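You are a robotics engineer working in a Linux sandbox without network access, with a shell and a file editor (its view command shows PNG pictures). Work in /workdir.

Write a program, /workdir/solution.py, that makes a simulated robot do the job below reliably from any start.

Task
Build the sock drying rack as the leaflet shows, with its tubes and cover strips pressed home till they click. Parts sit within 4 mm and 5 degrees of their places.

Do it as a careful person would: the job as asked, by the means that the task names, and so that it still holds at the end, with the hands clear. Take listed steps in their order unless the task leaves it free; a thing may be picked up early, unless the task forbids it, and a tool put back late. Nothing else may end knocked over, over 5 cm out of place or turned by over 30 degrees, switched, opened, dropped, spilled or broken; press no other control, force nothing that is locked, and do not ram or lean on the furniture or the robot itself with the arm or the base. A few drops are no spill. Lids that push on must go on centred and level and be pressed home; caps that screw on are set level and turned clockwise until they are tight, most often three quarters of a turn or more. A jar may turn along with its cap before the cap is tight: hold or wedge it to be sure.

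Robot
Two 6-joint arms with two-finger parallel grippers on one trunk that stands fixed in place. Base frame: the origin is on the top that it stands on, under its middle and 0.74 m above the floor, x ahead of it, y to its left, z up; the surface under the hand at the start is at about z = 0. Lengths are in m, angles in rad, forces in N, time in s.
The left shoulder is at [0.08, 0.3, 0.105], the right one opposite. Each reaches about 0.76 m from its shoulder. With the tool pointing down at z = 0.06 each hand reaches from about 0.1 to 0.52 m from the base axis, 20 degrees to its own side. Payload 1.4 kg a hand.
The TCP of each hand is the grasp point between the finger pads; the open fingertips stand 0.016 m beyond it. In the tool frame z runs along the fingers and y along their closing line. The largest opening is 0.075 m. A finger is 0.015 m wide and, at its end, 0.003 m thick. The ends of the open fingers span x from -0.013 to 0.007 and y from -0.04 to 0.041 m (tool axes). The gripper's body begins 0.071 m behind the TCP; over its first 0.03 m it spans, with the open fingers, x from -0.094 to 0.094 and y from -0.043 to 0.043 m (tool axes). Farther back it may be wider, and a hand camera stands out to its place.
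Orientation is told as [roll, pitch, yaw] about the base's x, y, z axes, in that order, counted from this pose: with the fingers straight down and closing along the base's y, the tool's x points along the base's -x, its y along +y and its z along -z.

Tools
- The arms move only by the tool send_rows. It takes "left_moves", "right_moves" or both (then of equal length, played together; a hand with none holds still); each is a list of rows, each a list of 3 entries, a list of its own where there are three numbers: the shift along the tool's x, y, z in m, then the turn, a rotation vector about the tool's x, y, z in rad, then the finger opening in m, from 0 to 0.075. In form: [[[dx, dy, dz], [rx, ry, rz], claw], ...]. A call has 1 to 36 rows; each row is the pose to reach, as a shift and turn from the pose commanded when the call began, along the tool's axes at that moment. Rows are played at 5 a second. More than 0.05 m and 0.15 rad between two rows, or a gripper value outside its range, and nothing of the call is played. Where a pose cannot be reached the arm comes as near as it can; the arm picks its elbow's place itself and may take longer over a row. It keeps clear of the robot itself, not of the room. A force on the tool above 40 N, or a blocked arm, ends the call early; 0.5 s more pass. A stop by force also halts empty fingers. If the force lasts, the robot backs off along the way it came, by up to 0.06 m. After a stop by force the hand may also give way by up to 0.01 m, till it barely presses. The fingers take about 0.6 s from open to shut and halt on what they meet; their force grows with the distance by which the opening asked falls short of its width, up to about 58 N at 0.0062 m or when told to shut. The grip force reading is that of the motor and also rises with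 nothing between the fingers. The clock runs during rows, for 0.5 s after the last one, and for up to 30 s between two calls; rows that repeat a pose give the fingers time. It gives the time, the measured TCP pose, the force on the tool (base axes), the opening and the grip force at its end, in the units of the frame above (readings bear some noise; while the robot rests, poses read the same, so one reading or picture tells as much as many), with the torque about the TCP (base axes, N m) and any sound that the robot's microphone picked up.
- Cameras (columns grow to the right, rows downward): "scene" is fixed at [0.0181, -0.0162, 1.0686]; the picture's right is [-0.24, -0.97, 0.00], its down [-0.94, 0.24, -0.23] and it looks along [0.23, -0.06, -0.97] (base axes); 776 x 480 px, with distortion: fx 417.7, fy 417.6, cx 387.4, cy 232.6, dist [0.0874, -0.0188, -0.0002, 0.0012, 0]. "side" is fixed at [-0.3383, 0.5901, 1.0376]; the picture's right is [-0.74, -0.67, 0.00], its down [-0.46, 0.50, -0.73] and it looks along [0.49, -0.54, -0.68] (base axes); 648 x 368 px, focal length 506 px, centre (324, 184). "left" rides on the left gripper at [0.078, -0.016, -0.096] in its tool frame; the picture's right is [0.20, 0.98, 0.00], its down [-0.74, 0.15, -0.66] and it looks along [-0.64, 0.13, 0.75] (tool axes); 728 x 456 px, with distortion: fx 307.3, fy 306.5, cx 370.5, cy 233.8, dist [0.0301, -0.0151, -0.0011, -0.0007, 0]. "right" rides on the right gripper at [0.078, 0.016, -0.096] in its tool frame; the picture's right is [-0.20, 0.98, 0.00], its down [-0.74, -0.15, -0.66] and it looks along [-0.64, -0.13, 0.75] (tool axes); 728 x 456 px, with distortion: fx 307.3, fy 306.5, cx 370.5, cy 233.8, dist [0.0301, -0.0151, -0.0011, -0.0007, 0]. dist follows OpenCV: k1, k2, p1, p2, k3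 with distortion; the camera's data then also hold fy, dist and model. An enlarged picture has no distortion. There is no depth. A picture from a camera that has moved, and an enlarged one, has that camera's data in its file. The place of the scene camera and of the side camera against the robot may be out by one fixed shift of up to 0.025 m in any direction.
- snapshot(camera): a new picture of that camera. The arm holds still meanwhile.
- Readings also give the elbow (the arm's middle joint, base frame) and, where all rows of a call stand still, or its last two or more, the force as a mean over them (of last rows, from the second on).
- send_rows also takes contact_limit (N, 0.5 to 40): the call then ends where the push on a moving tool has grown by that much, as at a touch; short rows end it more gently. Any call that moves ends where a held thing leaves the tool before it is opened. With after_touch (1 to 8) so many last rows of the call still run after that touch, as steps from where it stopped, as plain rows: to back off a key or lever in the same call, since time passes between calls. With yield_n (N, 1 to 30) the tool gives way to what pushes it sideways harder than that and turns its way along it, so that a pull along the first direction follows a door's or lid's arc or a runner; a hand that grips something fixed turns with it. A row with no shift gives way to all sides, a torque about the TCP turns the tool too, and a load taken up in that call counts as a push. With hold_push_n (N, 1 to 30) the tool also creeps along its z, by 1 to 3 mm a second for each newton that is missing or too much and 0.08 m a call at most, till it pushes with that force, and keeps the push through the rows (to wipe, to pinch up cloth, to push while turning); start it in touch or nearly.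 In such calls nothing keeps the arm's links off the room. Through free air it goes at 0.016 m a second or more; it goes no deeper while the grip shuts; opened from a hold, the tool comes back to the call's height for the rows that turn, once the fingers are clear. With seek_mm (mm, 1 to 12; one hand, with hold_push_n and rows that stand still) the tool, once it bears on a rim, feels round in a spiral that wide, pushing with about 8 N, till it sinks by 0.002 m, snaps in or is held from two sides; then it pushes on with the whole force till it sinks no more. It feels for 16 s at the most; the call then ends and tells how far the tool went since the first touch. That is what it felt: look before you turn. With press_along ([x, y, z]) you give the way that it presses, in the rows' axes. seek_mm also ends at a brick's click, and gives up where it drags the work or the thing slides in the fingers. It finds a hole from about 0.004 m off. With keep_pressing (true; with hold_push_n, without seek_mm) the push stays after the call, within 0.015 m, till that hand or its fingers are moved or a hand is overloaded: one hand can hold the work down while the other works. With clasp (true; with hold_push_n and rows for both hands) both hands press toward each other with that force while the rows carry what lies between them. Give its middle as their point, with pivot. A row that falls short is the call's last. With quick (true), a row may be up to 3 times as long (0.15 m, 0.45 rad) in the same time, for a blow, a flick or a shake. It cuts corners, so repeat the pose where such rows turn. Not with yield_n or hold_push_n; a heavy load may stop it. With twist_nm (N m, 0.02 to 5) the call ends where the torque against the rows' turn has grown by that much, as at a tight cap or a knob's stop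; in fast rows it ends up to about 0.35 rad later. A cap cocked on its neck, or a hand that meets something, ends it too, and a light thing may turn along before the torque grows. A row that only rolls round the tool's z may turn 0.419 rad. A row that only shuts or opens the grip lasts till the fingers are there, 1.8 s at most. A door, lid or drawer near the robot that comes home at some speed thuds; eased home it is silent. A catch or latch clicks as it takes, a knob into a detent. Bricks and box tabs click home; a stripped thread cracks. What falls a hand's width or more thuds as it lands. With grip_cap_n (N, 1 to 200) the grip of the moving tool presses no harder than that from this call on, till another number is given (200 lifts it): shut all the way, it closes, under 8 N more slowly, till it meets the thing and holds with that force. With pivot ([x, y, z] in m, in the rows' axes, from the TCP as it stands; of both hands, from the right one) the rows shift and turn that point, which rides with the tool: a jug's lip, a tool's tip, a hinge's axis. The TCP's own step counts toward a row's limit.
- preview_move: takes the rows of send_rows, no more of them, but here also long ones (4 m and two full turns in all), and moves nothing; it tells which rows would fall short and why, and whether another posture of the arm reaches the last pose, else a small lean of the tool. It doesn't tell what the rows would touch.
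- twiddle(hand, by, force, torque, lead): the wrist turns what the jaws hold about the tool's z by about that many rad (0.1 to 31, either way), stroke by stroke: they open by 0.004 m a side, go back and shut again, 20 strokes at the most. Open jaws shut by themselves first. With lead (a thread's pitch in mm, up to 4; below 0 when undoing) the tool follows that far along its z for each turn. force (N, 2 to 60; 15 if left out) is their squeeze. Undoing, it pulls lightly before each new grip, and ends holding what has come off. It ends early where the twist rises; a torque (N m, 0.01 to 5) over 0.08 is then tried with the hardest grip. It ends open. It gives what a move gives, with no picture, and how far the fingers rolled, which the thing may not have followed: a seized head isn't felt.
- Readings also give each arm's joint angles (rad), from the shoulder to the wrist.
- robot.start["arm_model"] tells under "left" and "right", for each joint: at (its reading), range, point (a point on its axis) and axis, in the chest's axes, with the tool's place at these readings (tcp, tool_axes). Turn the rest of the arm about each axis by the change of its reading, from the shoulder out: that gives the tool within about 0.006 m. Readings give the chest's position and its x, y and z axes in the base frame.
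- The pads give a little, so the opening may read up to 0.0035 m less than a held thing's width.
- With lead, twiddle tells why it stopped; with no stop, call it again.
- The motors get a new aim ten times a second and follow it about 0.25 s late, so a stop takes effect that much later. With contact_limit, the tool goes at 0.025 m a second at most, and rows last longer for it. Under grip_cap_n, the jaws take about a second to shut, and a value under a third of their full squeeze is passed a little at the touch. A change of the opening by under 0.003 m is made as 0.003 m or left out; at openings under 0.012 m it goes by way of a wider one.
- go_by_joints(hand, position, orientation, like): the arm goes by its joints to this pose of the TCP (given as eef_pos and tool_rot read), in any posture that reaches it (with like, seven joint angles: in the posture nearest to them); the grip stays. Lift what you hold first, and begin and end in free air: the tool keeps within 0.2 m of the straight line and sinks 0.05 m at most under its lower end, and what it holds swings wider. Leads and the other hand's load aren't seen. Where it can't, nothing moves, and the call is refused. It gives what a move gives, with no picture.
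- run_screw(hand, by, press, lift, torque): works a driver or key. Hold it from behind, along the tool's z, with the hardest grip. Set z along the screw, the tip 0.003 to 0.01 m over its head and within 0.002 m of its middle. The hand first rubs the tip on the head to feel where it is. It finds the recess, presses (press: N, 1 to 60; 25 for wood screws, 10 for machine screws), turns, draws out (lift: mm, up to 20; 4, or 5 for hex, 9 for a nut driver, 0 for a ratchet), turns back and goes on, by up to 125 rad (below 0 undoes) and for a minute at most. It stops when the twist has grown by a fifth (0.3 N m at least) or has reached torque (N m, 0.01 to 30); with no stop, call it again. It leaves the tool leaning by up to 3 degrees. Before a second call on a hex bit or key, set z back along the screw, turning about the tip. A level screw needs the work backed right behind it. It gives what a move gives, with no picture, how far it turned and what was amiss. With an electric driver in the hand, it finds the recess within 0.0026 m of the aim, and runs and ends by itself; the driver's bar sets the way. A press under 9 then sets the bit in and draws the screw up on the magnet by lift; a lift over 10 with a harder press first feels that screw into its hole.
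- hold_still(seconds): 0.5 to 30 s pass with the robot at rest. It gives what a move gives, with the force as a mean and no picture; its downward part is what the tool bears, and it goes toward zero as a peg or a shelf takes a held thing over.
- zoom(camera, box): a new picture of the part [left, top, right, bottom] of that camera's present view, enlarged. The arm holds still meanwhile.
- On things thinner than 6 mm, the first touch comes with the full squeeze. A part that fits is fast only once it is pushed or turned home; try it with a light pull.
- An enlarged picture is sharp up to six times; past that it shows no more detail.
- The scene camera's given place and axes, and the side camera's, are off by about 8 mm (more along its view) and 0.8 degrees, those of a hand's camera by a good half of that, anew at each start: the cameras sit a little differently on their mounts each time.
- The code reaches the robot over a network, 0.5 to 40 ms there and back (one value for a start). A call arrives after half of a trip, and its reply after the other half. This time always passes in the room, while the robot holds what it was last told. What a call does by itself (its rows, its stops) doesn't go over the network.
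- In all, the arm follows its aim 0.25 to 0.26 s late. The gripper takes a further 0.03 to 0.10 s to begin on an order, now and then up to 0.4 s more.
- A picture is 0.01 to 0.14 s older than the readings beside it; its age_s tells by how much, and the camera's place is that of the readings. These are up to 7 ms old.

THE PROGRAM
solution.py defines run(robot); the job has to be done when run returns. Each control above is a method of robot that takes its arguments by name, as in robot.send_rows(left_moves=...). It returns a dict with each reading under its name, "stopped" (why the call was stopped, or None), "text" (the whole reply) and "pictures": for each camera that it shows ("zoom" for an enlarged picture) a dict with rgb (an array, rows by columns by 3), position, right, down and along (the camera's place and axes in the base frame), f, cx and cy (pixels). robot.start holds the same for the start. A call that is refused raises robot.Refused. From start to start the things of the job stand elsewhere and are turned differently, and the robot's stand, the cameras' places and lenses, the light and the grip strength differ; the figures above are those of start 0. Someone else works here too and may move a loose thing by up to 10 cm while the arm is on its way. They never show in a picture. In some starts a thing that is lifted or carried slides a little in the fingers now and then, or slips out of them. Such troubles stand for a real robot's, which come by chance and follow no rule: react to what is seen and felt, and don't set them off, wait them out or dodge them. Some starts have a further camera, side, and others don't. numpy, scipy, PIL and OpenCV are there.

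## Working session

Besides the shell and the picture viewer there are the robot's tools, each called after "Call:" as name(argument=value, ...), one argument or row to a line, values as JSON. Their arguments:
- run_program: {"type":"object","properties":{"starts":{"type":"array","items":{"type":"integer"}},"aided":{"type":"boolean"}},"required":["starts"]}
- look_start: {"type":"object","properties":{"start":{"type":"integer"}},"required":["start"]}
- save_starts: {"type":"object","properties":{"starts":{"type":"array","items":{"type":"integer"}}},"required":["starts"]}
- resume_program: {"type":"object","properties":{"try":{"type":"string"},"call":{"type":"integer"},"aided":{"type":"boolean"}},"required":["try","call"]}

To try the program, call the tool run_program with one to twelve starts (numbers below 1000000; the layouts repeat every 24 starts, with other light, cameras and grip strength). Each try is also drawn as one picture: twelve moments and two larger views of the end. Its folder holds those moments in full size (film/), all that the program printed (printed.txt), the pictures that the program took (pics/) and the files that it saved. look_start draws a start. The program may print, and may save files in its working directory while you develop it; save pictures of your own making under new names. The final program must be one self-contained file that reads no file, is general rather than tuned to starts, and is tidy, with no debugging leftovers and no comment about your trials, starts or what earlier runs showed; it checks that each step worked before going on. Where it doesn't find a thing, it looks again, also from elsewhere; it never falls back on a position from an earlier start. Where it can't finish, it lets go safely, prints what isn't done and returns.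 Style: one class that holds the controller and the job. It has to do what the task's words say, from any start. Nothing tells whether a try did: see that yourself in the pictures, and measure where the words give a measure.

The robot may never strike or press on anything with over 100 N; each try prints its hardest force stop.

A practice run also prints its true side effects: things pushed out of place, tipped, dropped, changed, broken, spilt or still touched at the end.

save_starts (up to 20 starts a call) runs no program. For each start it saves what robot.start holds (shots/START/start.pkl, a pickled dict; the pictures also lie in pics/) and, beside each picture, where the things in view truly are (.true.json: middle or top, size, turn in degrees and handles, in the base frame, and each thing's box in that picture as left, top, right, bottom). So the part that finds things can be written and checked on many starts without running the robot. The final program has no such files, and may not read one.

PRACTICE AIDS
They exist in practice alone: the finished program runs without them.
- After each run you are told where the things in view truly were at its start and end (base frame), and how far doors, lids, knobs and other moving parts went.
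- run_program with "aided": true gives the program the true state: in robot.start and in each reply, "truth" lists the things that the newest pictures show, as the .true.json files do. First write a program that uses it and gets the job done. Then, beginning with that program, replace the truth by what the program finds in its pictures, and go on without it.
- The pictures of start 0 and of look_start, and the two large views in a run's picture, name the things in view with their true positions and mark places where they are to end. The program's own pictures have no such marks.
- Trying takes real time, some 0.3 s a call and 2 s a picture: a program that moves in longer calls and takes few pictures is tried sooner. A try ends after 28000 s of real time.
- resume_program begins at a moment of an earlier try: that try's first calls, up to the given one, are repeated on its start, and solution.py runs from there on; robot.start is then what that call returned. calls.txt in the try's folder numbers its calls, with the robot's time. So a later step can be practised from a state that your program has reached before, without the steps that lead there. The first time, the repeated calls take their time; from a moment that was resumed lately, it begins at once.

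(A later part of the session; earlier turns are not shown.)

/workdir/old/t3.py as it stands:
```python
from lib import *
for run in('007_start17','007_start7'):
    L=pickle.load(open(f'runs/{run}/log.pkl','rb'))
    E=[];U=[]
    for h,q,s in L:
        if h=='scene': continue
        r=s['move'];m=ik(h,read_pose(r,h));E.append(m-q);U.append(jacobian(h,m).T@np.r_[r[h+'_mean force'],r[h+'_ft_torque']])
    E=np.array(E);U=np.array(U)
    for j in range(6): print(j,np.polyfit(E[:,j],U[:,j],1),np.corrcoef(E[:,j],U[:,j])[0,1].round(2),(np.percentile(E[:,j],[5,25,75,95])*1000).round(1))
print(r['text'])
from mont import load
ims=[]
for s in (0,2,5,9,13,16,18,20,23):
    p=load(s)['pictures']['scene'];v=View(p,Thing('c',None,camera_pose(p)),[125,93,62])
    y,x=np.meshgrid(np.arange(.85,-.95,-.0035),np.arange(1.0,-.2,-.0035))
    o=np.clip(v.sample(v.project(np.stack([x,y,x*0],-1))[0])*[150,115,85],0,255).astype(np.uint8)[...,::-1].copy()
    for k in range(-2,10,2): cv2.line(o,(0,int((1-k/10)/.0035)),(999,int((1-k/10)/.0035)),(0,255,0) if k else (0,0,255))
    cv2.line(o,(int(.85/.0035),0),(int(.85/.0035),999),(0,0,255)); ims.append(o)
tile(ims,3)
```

```bash
cd /workdir && cat mock.py; sed -n 466,815p solution.py; cat runs/035_start476/calls.txt | head -70 | tr '\n' ';'; ls runs/035_start476/pics | grep png | tr '\n' ' '
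```

```text
# crude offline stand-in for the robot (logic smoke test): mock.py S [fault ...]; faults: slide:N drop:N move:N (N = pick number)
import os,sys;os.environ['OPENBLAS_NUM_THREADS']='1'
from lib import *
from t3 import world
RGB=np.array([(35,110,105),(200,150,45),(200,185,175),(75,45,30),(35,30,28),(105,100,105),(125,115,110),(70,65,65)],np.float32)
TRUE={'base':('rack base',.017),'rail':('notched rail',.0235),'strip':('cover strip',.005),'rod':('drying rod',0),'tube':('upright tube',.08),'holder':('tube holder',.016)}
def cloud(t): return apply(where(t),t.shape.edges[:,:3]),np.abs(t.shape.edges[:,6])*np.hypot(*(t.shape.edges[:,3:6]@where(t)[:2,:3].T).T)
def bottom(t): p,r=cloud(t);return (p[:,2]-r).min()
class Mock:
    class Refused(Exception): pass
    def __init__(m,s,faults):
        m.W,m.base=world(s);m.start=load(s);m.seats=make_seats(m.base);m.faults=faults;m.picks=0;m.t=0;m.rng=np.random.default_rng(s);m.due=None
        m.arms={h:make_arm(h,m.start) for h in ARM_FOOT};m.cams={k:dict(p) for k,p in m.start['pictures'].items()}
        for a in m.arms.values(): a.aim=link_frames(a.q)[6];m.pose(a,a.q)
        for k in('scene','left','right'): m.start['pictures'][k]=m.picture(k)
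        m.start['truth']=m.truth()
    def truth(m): return [dict(name=TRUE[t.kind][0],centre=apply(where(t),(0,0,TRUE[t.kind][1])).round(3),tilt=round(np.degrees(np.arccos(min(1,abs(where(t)[2,2])))))) for t in m.W if t.kind in TRUE]
    def pose(m,a,q):
        a.q=q;F=true_frames(a.hand,a.errors,q)
        for i,l in a.links.items(): l.local=F[i]
        for s,f in zip((-1,1),a.fingers): f.local=shifted(s*a.gap/2*EY)
    def picture(m,k,box=None):
        p=dict(m.cams[k]);h,w=p['rgb'].shape[:2];p.pop('dist',0);p['fy']=p['f']
        if box: z=w/(box[2]-box[0]);p.update(f=p['f']*z,fy=p['f']*z,cx=(p['cx']-box[0])*z,cy=(p['cy']-box[1])*z)
        C=camera_pose(p) if k=='scene' else where(m.arms[k].camera);v,u=np.mgrid[:h,:w]
        rays=np.float32(np.stack([(u-p['cx'])/p['f'],(v-p['cy'])/p['f'],np.ones((h,w))],-1));im=np.tile(np.float32([150,115,80]),(h,w,1));Z=np.full((h,w),9.)
        for t in m.W+[x for a in m.arms.values() for x in[*a.links.values(),*a.fingers]]:
            T=inv(where(t))@C
            for so in t.shape.solids:
                if not hasattr(so,'v'):
                    from scipy.spatial import HalfspaceIntersection as H;so.v=H(so.planes,__import__('scipy.optimize').optimize.linprog([0,0,0,-1],np.c_[so.planes[:,:3],np.ones(len(so.planes))],-so.planes[:,3],bounds=(None,None)).x[:3]).intersections
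                V=apply(inv(T),so.v)
                if V[:,2].max()<.01: continue
                px=np.clip(V[:,:2]/np.maximum(V[:,2:],.005)*p['f']+(p['cx'],p['cy']),-2e4,2e4);lo=np.clip(px.min(0)-1,0,(w,h)).astype(int);hi=np.clip(px.max(0)+2,0,(w,h)).astype(int)
                if (hi<=lo).any(): continue
                M=np.zeros((hi-lo)[::-1],np.uint8);hl=cv2.convexHull(np.int32(px-lo+.5));cv2.fillConvexPoly(M,hl,1);cv2.polylines(M,[hl],True,1,2);i,j=np.nonzero(M);i+=lo[1];j+=lo[0]
                N=np.float32(so.planes[:,:3]@T[:3,:3]);sl=rays[i,j]@N.T+1e-9;cut=-np.float32(so.planes@T[:,3])/sl;e=np.where(sl<0,cut,-9);f=e.argmax(1);e=e.max(1)
                ok=(e>0)&(e<np.where(sl>0,cut,9).min(1))&(e<Z[i,j]);col=RGB[GREY if t.kind=='base' and so.colour==UNSEEN else so.colour]
                Z[i[ok],j[ok]]=e[ok];im[i[ok],j[ok]]=col*(.9+.14*(N@C[:3,:3].T@unit((.3,.2,1))))[f[ok],None]
        return dict(p,rgb=np.uint8(np.clip(cv2.GaussianBlur(im,(0,0),.6),0,255)))
    def snapshot(m,camera): return dict(text='',pictures={camera:m.picture(camera)},truth=m.truth())
    def zoom(m,camera,box): return dict(text='',pictures={'zoom':m.picture(camera,box)},truth=m.truth())
    def reply(m,text=''):
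        r=dict(text=text,stopped=None,time=m.t)
        for h,a in m.arms.items():
            T=shifted(ARM_FOOT[h])@link_frames(a.q)[6]@TOOL_DOWN
            r.update({h+'_eef_pos':T[:3,3],h+'_tool_rot':Rotation.from_matrix(T[:3,:3]).as_euler('xyz'),h+'_finger_gap':a.gap,h+'_joint angles':[0]*7,h+'_ft_force':0})
        return r
    def go_by_joints(m,hand,**k): a=m.arms[hand];a.aim=link_frames(a.q)[6];return m.reply()
    def hold_still(m,seconds): return m.reply()
    def seat_of(m,t):
        c=apply(where(t),(0,0,TRUE[t.kind][1]));s=min(m.seats[t.kind],key=lambda s:np.linalg.norm(where(s)[:2,3]-c[:2]))
        return (s,c[2]-TRUE[t.kind][1]-where(s)[2,3]) if np.linalg.norm(where(s)[:2,3]-c[:2])<.016 else (None,bottom(t)+.003)
    def under(m,a):
        tip=apply(where(a.tool),(.0015,0,.0145))
        for t in m.W:
            if t.seat and t.kind in PRESS_SPOTS and a.gap<.002 and covers(t,tip) and (t.kind=='strip' or tip[2]<.17): return t,tip[2]-cloud(t)[0][:,2].max()
        return None,1
    def height(m,a): return m.seat_of(a.load)[1] if a.load else m.under(a)[1]
    def fall(m,a):
        t,a.load=a.load,None;s,z=m.seat_of(t);T=where(t);c=apply(T,(0,0,TRUE[t.kind][1]))
        if s and z<.01: put(t,where(s),None,None);t.seat=s
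        elif t.kind=='tube' and z<.015 and abs(T[2,2])>.9: put(t,shifted([*c[:2],.005]),None,None)
        elif t.kind=='rod' and .015<c[2]<.03: put(t,T,None,None)
        else:
            x=T[:3,2 if t.kind=='tube' else 0];put(t,shifted([*c[:2],TRAY_FLOOR*covers(m.base,c)])@turned(2,np.arctan2(x[1],x[0]))@LYING[t.kind][-1],None,None)
            rest_on(t,[w for w in m.W if w is not t]+[make_thing('room',np.eye(4))],c+5*UP)
    def send_rows(m,**k):
        (key,rows),=k.items();a=m.arms[key[:-6]];A=a.aim;text='';assert len(rows)<=36
        for d,r,o in rows:
            T=A@untwist(np.r_[d,r]);s=twist(inv(a.aim)@T);assert np.linalg.norm(s[:3])<.05 and np.linalg.norm(s[3:])<.15 and 0<=o<=.075
            a.aim=T;cmd=joint_angles(T);m.t+=.2
            if np.isnan(cmd).any(): continue
            q0,q1=a.q,np.clip(a.q,cmd-.7*FRICTION,cmd+.7*FRICTION);floor=min(m.height(a)-1e-4,-3e-4)
            f=0
            for g in np.linspace(0,1,21)[1:] if m.height(a)<.02 else [1]:
                m.pose(a,q0+g*(q1-q0))
                if m.height(a)<floor: break
                f=g
            m.pose(a,q0+f*(q1-q0))
            t=a.load or m.under(a)[0]
            if f<1 and t and t.kind==('tube' if a.load else t.kind) and not t.clicks and np.abs(cmd-a.q).max()>.07 and m.seat_of(t)[0]: t.clicks=1;text='heard: snap'
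            if a.load and o>a.gap: m.fall(a)
            if not a.load:
                for t in m.W:
                    if t.kind in m.seats and o<HANDLING[t.kind].widths[0]<a.gap and distance_to(obstacles_of([t]),apply(where(a.tool),[[(0,0,.008)]]),0)[0]<.006:
                        a.load=t;t.seat=None;t.clicks=0;put(t,where(t),a.tool,None);u=t.local[:3,2 if t.kind=='tube' else 0];t.local=untwist(np.r_[0,0,0,unit(np.cross(u,u*(1,0,1)))*np.arcsin(abs(u[1]))])@t.local;t.local[1,3]-=apply(t.local,(0,0,TRUE[t.kind][1]))[1];a.gap=HANDLING[t.kind].widths[int(abs(t.local[1,2])>.7)]-.001;m.picks+=1;m.due=m.t+m.rng.uniform(2.5,5);break
                else: a.gap=o
            if a.load and m.due and m.t>m.due:
                m.due=None;t=a.load
                if f'slide:{m.picks}' in m.faults: t.local=t.local@shifted(-.017*(UP if t.kind=='tube' else EX))
                if f'drop:{m.picks}' in m.faults: m.fall(a);a.gap=0
                if f'shift:{m.picks}' in m.faults:
                    h=[x for x in m.W if x.kind=={'tube':'holder','rod':'rest'}[t.kind]][0];M=h.local@shifted((.03,-.02,0))@turned(2,.12)@inv(h.local)
                    for x in [h]+[x for x in m.W if x.kind==t.kind and x is not t and not x.seat]: x.local=M@x.local
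                if f'move:{m.picks}' in m.faults: m.base.local=shifted((.03,.02,0))@m.base.local@turned(2,.1);[put(x,where(x.seat),None,None) for x in m.W if x.seat]
        m.pose(a,a.q);m.t+=.5;return m.reply(text)
if __name__=='__main__':
    s=int(sys.argv[1]);m=Mock(s,sys.argv[2:]);code=open('solution.py').read();d=f'runs/000_start{s}';os.system(f'rm -rf {d}');os.makedirs(d);os.chdir(d)
    G={};exec(compile(code,'/workdir/solution.py','exec'),G);G['leaflet_pose']=lambda *a:m.W[-1].local;G['run'](m);print('mock',s,'seated',sum(bool(t.seat) for t in m.W),'clicks',sum(t.clicks for t in m.W))
        finger.local = shifted(side * arm.gap / 2 * EY)


# ---------------------------------------------------------------- seeing

def ramp(x, low, high):
    return np.clip((x - low) / (high - low), 0, 1)


def table_colour(picture):
    """The colour that the wooden top has in this camera."""
    pixels = picture["rgb"][::4, ::4].reshape(-1, 3) + 1.0
    red, warm = np.log(pixels[:, 0] / pixels[:, 1]), np.log(pixels[:, 1] / pixels[:, 2])
    wooden = (red > 0.12) & (red < 0.48) & (warm > 0.2) & (warm < 0.65)
    pixels = pixels[wooden] if wooden.sum() > 50 else pixels
    return np.median(pixels[pixels[:, 1] >= np.percentile(pixels[:, 1], 40)], 0)


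def likeness(rgb, colour):
    """How much pixels, given relative to the table's colour, look like a material (0 to 1)."""
    log = np.log(np.maximum(rgb, 1e-3))
    green, warm, light = log[..., 1] - log[..., 0], log[..., 1] - log[..., 2], log[..., 1]
    if colour == TEAL:
        return ramp(green + 0.5 * warm, 0.16, 0.34) * ramp(green, 0.15, 0.25)
    if colour == YELLOW:
        return ramp(warm + 0.4 * light, 0.18, 0.36) * ramp(warm, 0.05, 0.15) * ramp(green, -0.4, -0.3)
    if colour == WHITE:
        lit = ramp(light - 1.5 * warm, 0.25, 0.55) * ramp(warm, 0.02, -0.08)
        return np.maximum(lit, 0.5 * ramp(green - warm, 0.2, 0.35) * ramp(light, -0.6, -0.3)) * ramp(green, 0.45, 0.35)
    if colour == WOOD:
        return ramp(light + 3 * green, -0.4, -0.7) * ramp(green, 0.05, -0.03) * ramp(green, -0.55, -0.4)
    if colour == DARK:
        return ramp(light, -0.3, -0.55) * ramp(green, 0.5, 0.35)
    if colour == GREY:
        return ramp(green - warm, 0.22, 0.4) * ramp(light, 0.35, 0.15)
    plain = 1 - np.maximum(likeness(rgb, TEAL), likeness(rgb, YELLOW))
    return plain * ramp(green - warm, 0.03, 0.15) * ramp(light, -1, -0.6) if colour == PALE else plain


def make_view(picture, camera):
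    """A picture, prepared for fitting, with the camera (a thing) that took it."""
    rgb = cv2.GaussianBlur(picture["rgb"].astype(np.float32), (0, 0), 0.8)
    return SimpleNamespace(camera=camera, rgb=(rgb + 8) / (np.float32(camera.table) + 8),
                           size=np.array(rgb.shape[1::-1]), centre=np.array([picture["cx"], picture["cy"]]),
                           focal=np.array([picture["f"], picture.get("fy", picture["f"])]),
                           lens=np.asarray(picture.get("dist", np.zeros(5)), float))


def changes(view, former):
    """A fixed camera's view with what differs from a former one painted grey, and the rest like the bare table."""
    changed = ramp(np.linalg.norm(np.log(view.rgb / former.rgb), axis=2, keepdims=True), 0.05, 0.3)
    return SimpleNamespace(**{**vars(view), "rgb": 1 + changed * np.float32((-0.2, 0, 0.2))})


def project(view, points):
    """Pixels and depths of world points."""
    local = apply(inv(where(view.camera)), points)
    depth = local[..., 2]
    x, y = np.moveaxis(local[..., :2], -1, 0) / np.maximum(depth, 1e-3)
    k1, k2, p1, p2, k3 = view.lens
    r2 = np.minimum(x * x + y * y, 2.5)
    gain = 1 + r2 * (k1 + r2 * (k2 + r2 * k3)) + 2 * np.clip(p1 * y + p2 * x, -0.01, 0.01)
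    return np.stack([x * gain + p2 * r2, y * gain + p1 * r2], -1) * view.focal + view.centre, depth


def in_picture(view, pixels, depth):
    return (depth > 0.02) & np.all((pixels > 3) & (pixels < view.size - 4), axis=-1)


def colours_at(view, pixels):
    return cv2.remap(view.rgb, pixels.astype(np.float32), None, cv2.INTER_LINEAR, borderMode=cv2.BORDER_REPLICATE)


def cast(things, eye, targets):
    """Distance to, and colour of, what the rays from the eye through the targets meet first."""
    rays = unit(targets - eye)
    reach, colour = np.full(len(rays), np.inf), np.full(len(rays), UNSEEN)
    for thing in things:
        T = where(thing)
        local_eye, local_rays = apply(inv(T), eye), rays @ T[:3, :3]
        for solid in thing.shape.solids:
            way = solid.centre - local_eye
            outside = way @ way - solid.radius ** 2
            near = np.flatnonzero(local_rays @ way > (np.sqrt(outside) if outside > 0 else -np.inf))
            if len(near):
                slope = local_rays[near] @ solid.planes[:, :3].T
                slope[np.abs(slope) < 1e-9] = 1e-9
                cut = -(solid.planes @ np.r_[local_eye, 1]) / slope
                entry, leave = np.where(slope < 0, cut, -np.inf).max(1), np.where(slope > 0, cut, np.inf).min(1)
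                first = (entry > 0) & (entry < leave) & (entry < reach[near])
                reach[near[first]], colour[near[first]] = entry[first], solid.colour
    return reach, colour


def keep_samples(group, which):
    for name in ("points", "tangents", "across", "colours", "outline"):
        setattr(group, name, getattr(group, name)[which])
    return group


def edges_in_picture(view, thing):
    """The group of a thing's edge samples that fall into a view, in the thing's frame."""
    rows = thing.shape.edges
    points, tangents, radii = rows[:, :3], rows[:, 3:6], rows[:, 6:7]
    eye = apply(inv(where(thing)), where(view.camera)[:3, 3])
    across = unit(np.cross(tangents, points - eye))
    toward = np.cross(tangents, across)
    lean = np.clip(np.abs(radii) / np.maximum(np.sum((eye - points) * toward, 1, keepdims=True), 1e-6), 0, 1)
    points = points + radii * np.sqrt(1 - lean ** 2) * across + np.abs(radii) * lean * toward
    group = SimpleNamespace(view=view, thing=thing, points=points, tangents=tangents, across=across,
                            colours=rows[:, 7].astype(int), outline=np.zeros(len(rows), bool))
    return keep_samples(group, in_picture(view, *project(view, apply(where(thing), points))))


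def visible_edges(view, things, occluders):
    """Groups of edge samples that nothing hides; `outline` marks those that border another colour."""
    eye = where(view.camera)[:3, 3]
    groups = [g for g in (edges_in_picture(view, thing) for thing in things) if len(g.points)]
    if not groups:
        return []
    targets = []
    for g in groups:
        T = where(g.thing)
        gap = np.maximum(0.0008, 1.5 * np.linalg.norm(apply(T, g.points) - eye, axis=1) / view.focal[0])[:, None]
        targets.append(np.stack([apply(T, g.points + k * gap * g.across) for k in (0, -1, 1)], 1))
    cuts = np.cumsum([len(t) for t in targets])[:-1]
    hits = [np.split(column.reshape(-1, 3), cuts) for column in cast(occluders, eye, np.vstack(targets).reshape(-1, 3))]
    for g, target, reach, colour in zip(groups, targets, *hits):
        ahead = np.linalg.norm(target[:, :1] - eye, axis=2) - reach
        own = colour[:, 1:] == g.colours[:, None]
        hidden = (ahead[:, 0] > 0.0015) | np.any(~own & (ahead[:, 1:] > 0.004), axis=1)
        g.outline = own[:, 0] != own[:, 1]
        g.across = np.where(own[:, :1], g.across, -g.across)
        keep_samples(g, ~hidden & own.any(1))
    return [g for g in groups if len(g.points)]


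def locate_samples(g):
    """Projects a group's samples; their normals point out of the thing."""
    g.world = apply(where(g.thing), g.points)
    steps = apply(where(g.thing), g.points + 1e-4 * np.array([g.tangents, g.across]))
    g.pixels, depth = project(g.view, g.world)
    g.depth = np.maximum(depth, 0.01)
    tangent, outward = project(g.view, steps)[0] - g.pixels
    normals = unit(tangent)[:, ::-1] * [1, -1]
    g.normals = normals * np.where(np.sum(normals * outward, 1) < 0, -1, 1)[:, None]
    g.noise = np.hypot(0.4, 0.00015 * g.view.focal[0] / g.depth)


def sample_slopes(g, free):
    """Pixels by which each sample moves along its normal per small motion of each free thing."""
    camera = where(g.view.camera)
    local = apply(inv(camera), g.world)
    slope = np.c_[g.normals, -np.sum(g.normals * local[:, :2], 1) / g.depth]
    slope = slope * (g.view.focal[0] / g.depth)[:, None] @ camera[:3, :3].T
    J = np.zeros((len(local), 6 * len(free)))
    seen, seeing = lineage(g.thing), lineage(g.view.camera)
    for i, thing in enumerate(free):
        sign = (thing in seen) - (thing in seeing)
        if sign:
            T = where(thing)
            J[:, 6 * i:6 * i + 6] = sign * np.c_[slope @ T[:3, :3], np.cross(g.world - T[:3, 3], slope) @ T[:3, :3]]
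    return J


def match_samples(g, reach):
    """Finds each sample's edge in the picture, within `reach` pixels along its normal."""
    step = np.maximum(reach / 11, 0.7)[:, None]
    offsets = np.arange(-14, 15) * step
    rgb = colours_at(g.view, g.pixels[:, None] + offsets[..., None] * g.normals[:, None])
    change = np.linalg.norm(rgb[:, 2:] - rgb[:, :-2], axis=2)
    before, peak, after = change[:, 1:-3], change[:, 2:-2], change[:, 3:-1]
    contrast = peak / (0.3 + rgb[:, 3:-3].mean(2))
    like = np.ones(offsets.shape)
    colours = np.where((g.colours == WHITE) & (g.world[:, 2] > 0.1), PALE, g.colours)  # shaded, before the leaflet
    for colour in np.unique(colours):
        like[colours == colour] = likeness(rgb[colours == colour], colour)
    inner, outer = like[:, :-6], like[:, 6:]
    distinct = ~np.isin(colours, (STEEL, PALE))[:, None]
    fitting = np.where(g.outline[:, None], inner * (1 - 0.9 * distinct * outer), np.maximum(inner, outer))
    offsets = offsets[:, 3:-3]
    score = fitting * contrast / (contrast + 0.08) * (contrast > 0.035) * (peak >= before) * (peak > after)
    score *= np.exp(-0.7 * (offsets / reach[:, None]) ** 2) * (np.abs(offsets) <= reach[:, None])
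    best = np.arange(len(score)), score.argmax(1)
    bend = np.minimum(before[best] - 2 * peak[best] + after[best], -1e-6)
    g.miss = offsets[best] + np.clip(0.5 * (before[best] - after[best]) / bend, -0.5, 0.5) * step[:, 0]
    g.found = score[best] > 0.12


def fit_edges(views, things, free, occluders, rounds=9):
    """Moves the free things, within their play, till the edges of `things` match the views."""
    priors = np.array([thing.local for thing in free])
    play = np.concatenate([thing.play for thing in free])
    for k, share in enumerate(np.r_[np.geomspace(2.5, 0.1, rounds - 2), 0, 0]):
        if k % 3 == 0 or k == rounds - 2:
            groups = [g for view in views for g in visible_edges(view, things, occluders)]
        rows = [np.zeros((0, len(play) + 1))]
        for g in groups:
            locate_samples(g)
            J = sample_slopes(g, free)
            doubt = np.minimum(share * np.linalg.norm(J * play, axis=1), 90)
            match_samples(g, np.maximum(doubt, 6 * g.noise))
            close = doubt * g.depth / g.view.focal[0] < 0.002
            noise = np.hypot(g.noise, doubt / 6) * np.where(g.outline, 1, 1.5)
            rows.append((np.c_[J, g.miss] / noise[:, None])[g.found & (g.outline | close)])
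        rows = np.vstack(rows)
        J, miss = rows[:, :-1], rows[:, -1]
        drift = twist(inv(priors) @ np.array([thing.local for thing in free])).ravel()
        step = np.zeros(len(play))
        for _ in range(5):
            weight = 0.2 / (1 + ((miss - J @ step) / 2.5) ** 2) ** 2
            information = (J.T * weight) @ J + np.diag(play ** -2.0)
            step = np.linalg.solve(information, J.T @ (weight * miss) - drift / play ** 2)
        for thing, motion in zip(free, step.reshape(-1, 6)):
            thing.local = thing.local @ untwist(motion)
    return SimpleNamespace(views=views, groups=groups, free=free, covariance=inv(information))


def support(fit, things, camera=None):
    """The share of the things' outline, or of all their edges, that the pictures bear out,
    and the count of the outline's samples."""
    groups = [g for g in fit.groups if g.thing in things and (camera is None or camera is g.view.camera)]
    found, outline = np.hstack([np.zeros((2, 0), bool)] + [(g.found, g.outline) for g in groups])
    return max(hits.sum() / max(len(hits), 1) for hits in (found, found[outline])), outline.sum()


def agreement(fit, thing):
    """How many of a thing's samples lie right on an edge in the pictures, less some for the outline that is missing."""
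    return sum(np.sum(g.found & (np.abs(g.miss) < 3 * g.noise)) - 0.3 * np.sum(g.outline & ~g.found)
               for g in fit.groups if g.thing is thing)


def covariance_of(fit, thing):
    i = 6 * fit.free.index(thing)
    return fit.covariance[i:i + 6, i:i + 6]


def depths_at(view, things, cell=4):
    """A function that gives the depth of the nearest of the things at and around any pixels."""
    pixels = np.float32(np.mgrid[:view.size[0]:cell, :view.size[1]:cell].T + cell / 2)
    rays = cv2.undistortPoints(((pixels - view.centre) / view.focal).reshape(-1, 1, 2), np.eye(3), view.lens)
    rays, camera = np.c_[rays[:, 0], np.ones(len(rays))], where(view.camera)
    depth = cast(things, camera[:3, 3], apply(camera, rays))[0] / np.linalg.norm(rays, axis=1)
    depth = cv2.erode(np.minimum(depth, 9).reshape(pixels.shape[:2]), np.ones((3, 3))).T
    return lambda at: depth[tuple(np.moveaxis(np.clip(at, 0, view.size - 1).astype(int) // cell, -1, 0))]


def align(views, things, mover, occluders, step, x=0, y=0, z=0, pitch=0, yaw=0):
    """Gives `mover` that motion, out to so many millimetres and degrees, which lays the most of the things'
    outline on borders of their colour. Tells whether any was clearly better than none."""
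    steps = spread(step, 0.6 * step)
    counts = np.round(spread((x, y, z), (0, pitch, yaw)) / steps)
    grid = np.stack(np.meshgrid(*[np.arange(-count, count + 1) for count in counts]), -1).reshape(-1, 6) * steps
    moves = where(mover) @ untwist(grid) @ inv(where(mover))
    lengthwise = not counts[1:].any()
    score = -2.5 * grid.any(1) - np.linalg.norm(grid / spread(20, 10), axis=1)
    for view in views:
        ahead = depths_at(view, [thing for thing in occluders if thing not in things])
        for g in (g for g in visible_edges(view, things, things) if g.outline.any()):
            keep_samples(g, g.outline | lengthwise)
            sides = apply(where(g.thing), np.vstack([g.points + side * steps[0] * g.across for side in (-0.8, 0.8)]))
            pixels, depth = project(view, sides @ moves[:, :3, :3].transpose(0, 2, 1) + moves[:, None, :3, 3])
            shown = in_picture(view, pixels, depth) & (depth < ahead(pixels) + 0.004)
            inner, outer = np.split(colours_at(view, pixels), 2, axis=1)
            contrast = np.sum((inner - outer) ** 2, 2) / (0.3 + (inner + outer).mean(2) / 2) ** 2
            like = np.maximum(likeness(inner, g.colours[0]), likeness(outer, g.colours[0]) * ~g.outline)
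            evidence = like * contrast / (contrast + 0.02) - np.where(g.outline, 0.25, 0.1)
            idle = lengthwise & (np.abs(g.tangents @ (inv(where(g.thing)) @ where(mover))[:3, 0]) > 0.99)
            score += evidence * shown[:, :len(g.points)] @ np.where(idle, 0.2, 1)
    mover.local = mover.local @ untwist(grid[score.argmax()])
    return grid[score.argmax()].any()


UNKNOWN = 0.3  # the likeness that a hidden spot is taken to have
MAP_STEP = 0.0025
MAP_X, MAP_Y = np.arange(-0.12, 0.8, MAP_STEP), np.arange(-1.05, 1.05, MAP_STEP)


def top_map(view, height, screens=()):
    """The picture as seen from straight above on a level plane, and which cells it shows past the screens."""
    x, y = np.meshgrid(MAP_X, MAP_Y, indexing="ij")
    pixels, depth = project(view, np.stack([x, y, np.full_like(x, height)], -1))
    return colours_at(view, pixels), in_picture(view, pixels, depth) & (depths_at(view, screens)(pixels) > depth + 0.1)


def table_like(rgb):
    return (np.abs(np.diff(np.log(rgb), axis=2)).max(2) < 0.14) & (rgb[..., 1] > 0.4)


def is_bare(view, points):
    """Whether the table shows, with nothing on it, around each of the points."""
    rgb, covered = top_map(view, 0)
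    bare = cv2.erode(np.uint8(covered & table_like(rgb)), np.ones((13, 13), np.uint8))
    return bare[np.searchsorted(MAP_X, points[..., 0]), np.searchsorted(MAP_Y, points[..., 1])] > 0


def match_bars(view, screens, colour, height, length, width, rows=(0,)):
    """Yields the likeliest places (x, y, heading) for parallel bars of one colour lying level."""
    rgb, covered = top_map(view, height, screens)
    wood = np.float32(covered & table_like(rgb))
    light = cv2.blur(wood * rgb[..., 1] + 0.02, (71, 71)) / cv2.blur(wood + 0.02, (71, 71))
    like = np.float32((likeness(rgb / light[..., None], colour) - UNKNOWN) * covered)
    half = int(np.hypot(length / 2, width / 2 + max(rows)) / MAP_STEP) + 6
    dx, dy = np.mgrid[-half:half + 1, -half:half + 1] * MAP_STEP
    best, headings = np.full(like.shape, -1, np.float32), np.zeros(like.shape)
    for heading in np.radians(np.arange(0, 180, 3.0)):
        u, v = dx * np.cos(heading) + dy * np.sin(heading), dy * np.cos(heading) - dx * np.sin(heading)
        beside = np.min([np.abs(v - row) for row in rows], 0) - width / 2
        beyond = np.abs(u) - length / 2
        out = np.maximum(beside, beyond)
        inside = ramp(out, 0.001, -0.001)
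        border = ramp(out, 0.001, 0.004) * (out < 0.012) * np.where(beside < 0, 4, 1)
        score = cv2.filter2D(like, -1, np.float32(inside / inside.sum() - border / border.sum()),
                             borderType=cv2.BORDER_CONSTANT)
        headings[score > best] = heading
        best = np.maximum(best, score)
    for _ in range(12):
        i, j = np.unravel_index(best.argmax(), best.shape)
        if best[i, j] < 0.22:
            break
        yield MAP_X[i], MAP_Y[j], headings[i, j]
        dx, dy, heading = MAP_X[:, None] - MAP_X[i], MAP_Y - MAP_Y[j], headings[i, j]
        best[(np.abs(dx * np.cos(heading) + dy * np.sin(heading)) < 0.7 * length)
             & (np.abs(dy * np.cos(heading) - dx * np.sin(heading)) < 0.8 * width + 0.006)] = -1


def match_posts(view, screens):
    """Yields the likeliest places (x, y) for a tube that stands on end."""
    score = np.mean([likeness(top_map(view, z)[0], GREY) for z in np.linspace(0.005, TUBE_LENGTH, 12)], 0)
    score = (cv2.blur(score, (5, 5)) - cv2.blur(score, (31, 31))) * top_map(view, 0, screens)[1]
    for _ in range(12):
        i, j = np.unravel_index(score.argmax(), score.shape)
        if score[i, j] < 0.45:
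            break
        yield MAP_X[i], MAP_Y[j]
        score[np.hypot(MAP_X[:, None] - MAP_X[i], MAP_Y - MAP_Y[j]) < 0.04] = 0


def leaflet_pose(view, base_centre):
    """Where the leaflet stands behind the base: a wide pale patch with bare wood in front of it and beside it."""
    rgb, covered = top_map(view, 0.01)
    pale = np.float32(np.where(covered, np.maximum(likeness(rgb, GREY), likeness(rgb, WHITE)), 0.5))
    behind, beside = np.mgrid[-24:25, -100:101] * MAP_STEP
    inside = (behind >= 0) & (np.abs(beside) < 0.215)
    around = (behind > -0.025) & ~inside
    score = cv2.filter2D(pale, -1, np.float32(inside / inside.sum() - around / around.sum()))
    score[(MAP_X[:, None] < base_centre[0] + 0.1) | (np.abs(MAP_Y - base_centre[1]) > 0.3)] = -1
    i, j = np.unravel_index(score.argmax(), score.shape)
    return shifted((MAP_X[i] - 0.015, MAP_Y[j], 0)) @ turned(2, -np.pi / 2)

1 3.8 s send_rows;2 7.3 s send_rows;3 12.1 s send_rows;4 14.2 s send_rows;5 18.9 s send_rows;6 20.9 s send_rows;7 20.9 s snapshot;8 21.9 s zoom;9 22.3 s zoom;10 23.5 s zoom;11 24.2 s zoom;12 24.4 s zoom;13 25.1 s zoom;14 25.9 s zoom;15 26.0 s zoom;16 27.0 s zoom;17 27.3 s zoom;18 28.2 s zoom;19 29.6 s zoom;20 34.7 s send_rows;21 38.4 s send_rows;22 38.4 s snapshot;23 42.8 s send_rows;24 46.3 s send_rows;25 46.3 s snapshot;26 47.2 s zoom;27 49.0 s send_rows;28 50.1 s send_rows;29 50.8 s go_by_joints;30 55.8 s send_rows;31 57.7 s send_rows;32 58.4 s go_by_joints;33 63.2 s send_rows;34 65.4 s send_rows;35 65.4 s snapshot;36 66.2 s zoom;37 70.5 s send_rows;38 74.2 s send_rows;39 74.2 s snapshot;40 78.6 s send_rows;41 82.2 s send_rows;42 82.2 s snapshot;43 83.0 s zoom;44 84.9 s send_rows;45 86.0 s send_rows;46 86.7 s go_by_joints;47 91.7 s send_rows;48 93.6 s send_rows;49 94.3 s go_by_joints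;50 99.1 s send_rows;51 101.2 s send_rows;52 101.2 s snapshot;53 102.0 s zoom;54 106.4 s send_rows;55 110.1 s send_rows;56 110.2 s snapshot;57 114.5 s send_rows;58 118.0 s send_rows;59 118.0 s snapshot;60 118.8 s zoom;61 120.7 s send_rows;62 121.8 s send_rows;63 122.6 s go_by_joints;64 127.5 s send_rows;65 129.4 s send_rows;66 130.1 s go_by_joints;67 134.9 s send_rows;68 137.0 s send_rows;69 137.0 s snapshot;70 137.8 s zoom;000_left.png 000_right.png 000_scene.png 000_side.png 010_scene.png 011_zoom.png 012_zoom.png 013_zoom.png 014_zoom.png 015_zoom.png 016_zoom.png 017_zoom.png 018_zoom.png 020_zoom.png 021_zoom.png 022_zoom.png 023_zoom.png 027_scene.png 031_scene.png 032_zoom.png 043_scene.png 044_zoom.png 048_scene.png 052_scene.png 053_zoom.png 064_scene.png 065_zoom.png 069_scene.png 073_scene.png 074_zoom.png 085_scene.png 086_zoom.png 090_scene.png 094_scene.png 095_zoom.png 106_scene.png 107_zoom.png 110_scene.png 113_scene.png 114_zoom.png 124_scene.png 125_zoom.png 128_scene.png 131_scene.png 132_zoom.png 142_scene.png 143_zoom.png 146_scene.png 149_scene.png 150_zoom.png 160_scene.png 161_zoom.png 164_scene.png 167_scene.png 168_zoom.png 
```

View /workdir/runs/035_start476/pics/010_scene.png

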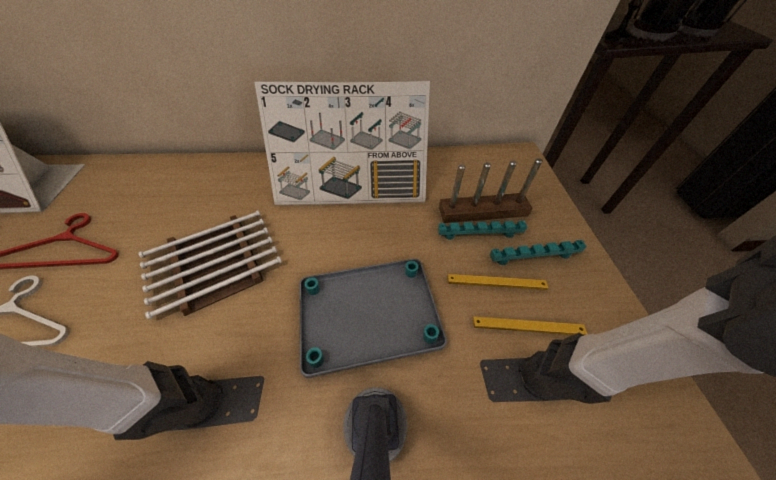

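Call:
save_starts(
  starts=[476],
)

```text
shots/476: start.pkl, pics/000_scene.true.json, pics/000_right.true.json, pics/000_left.true.json, pics/000_side.true.json
```

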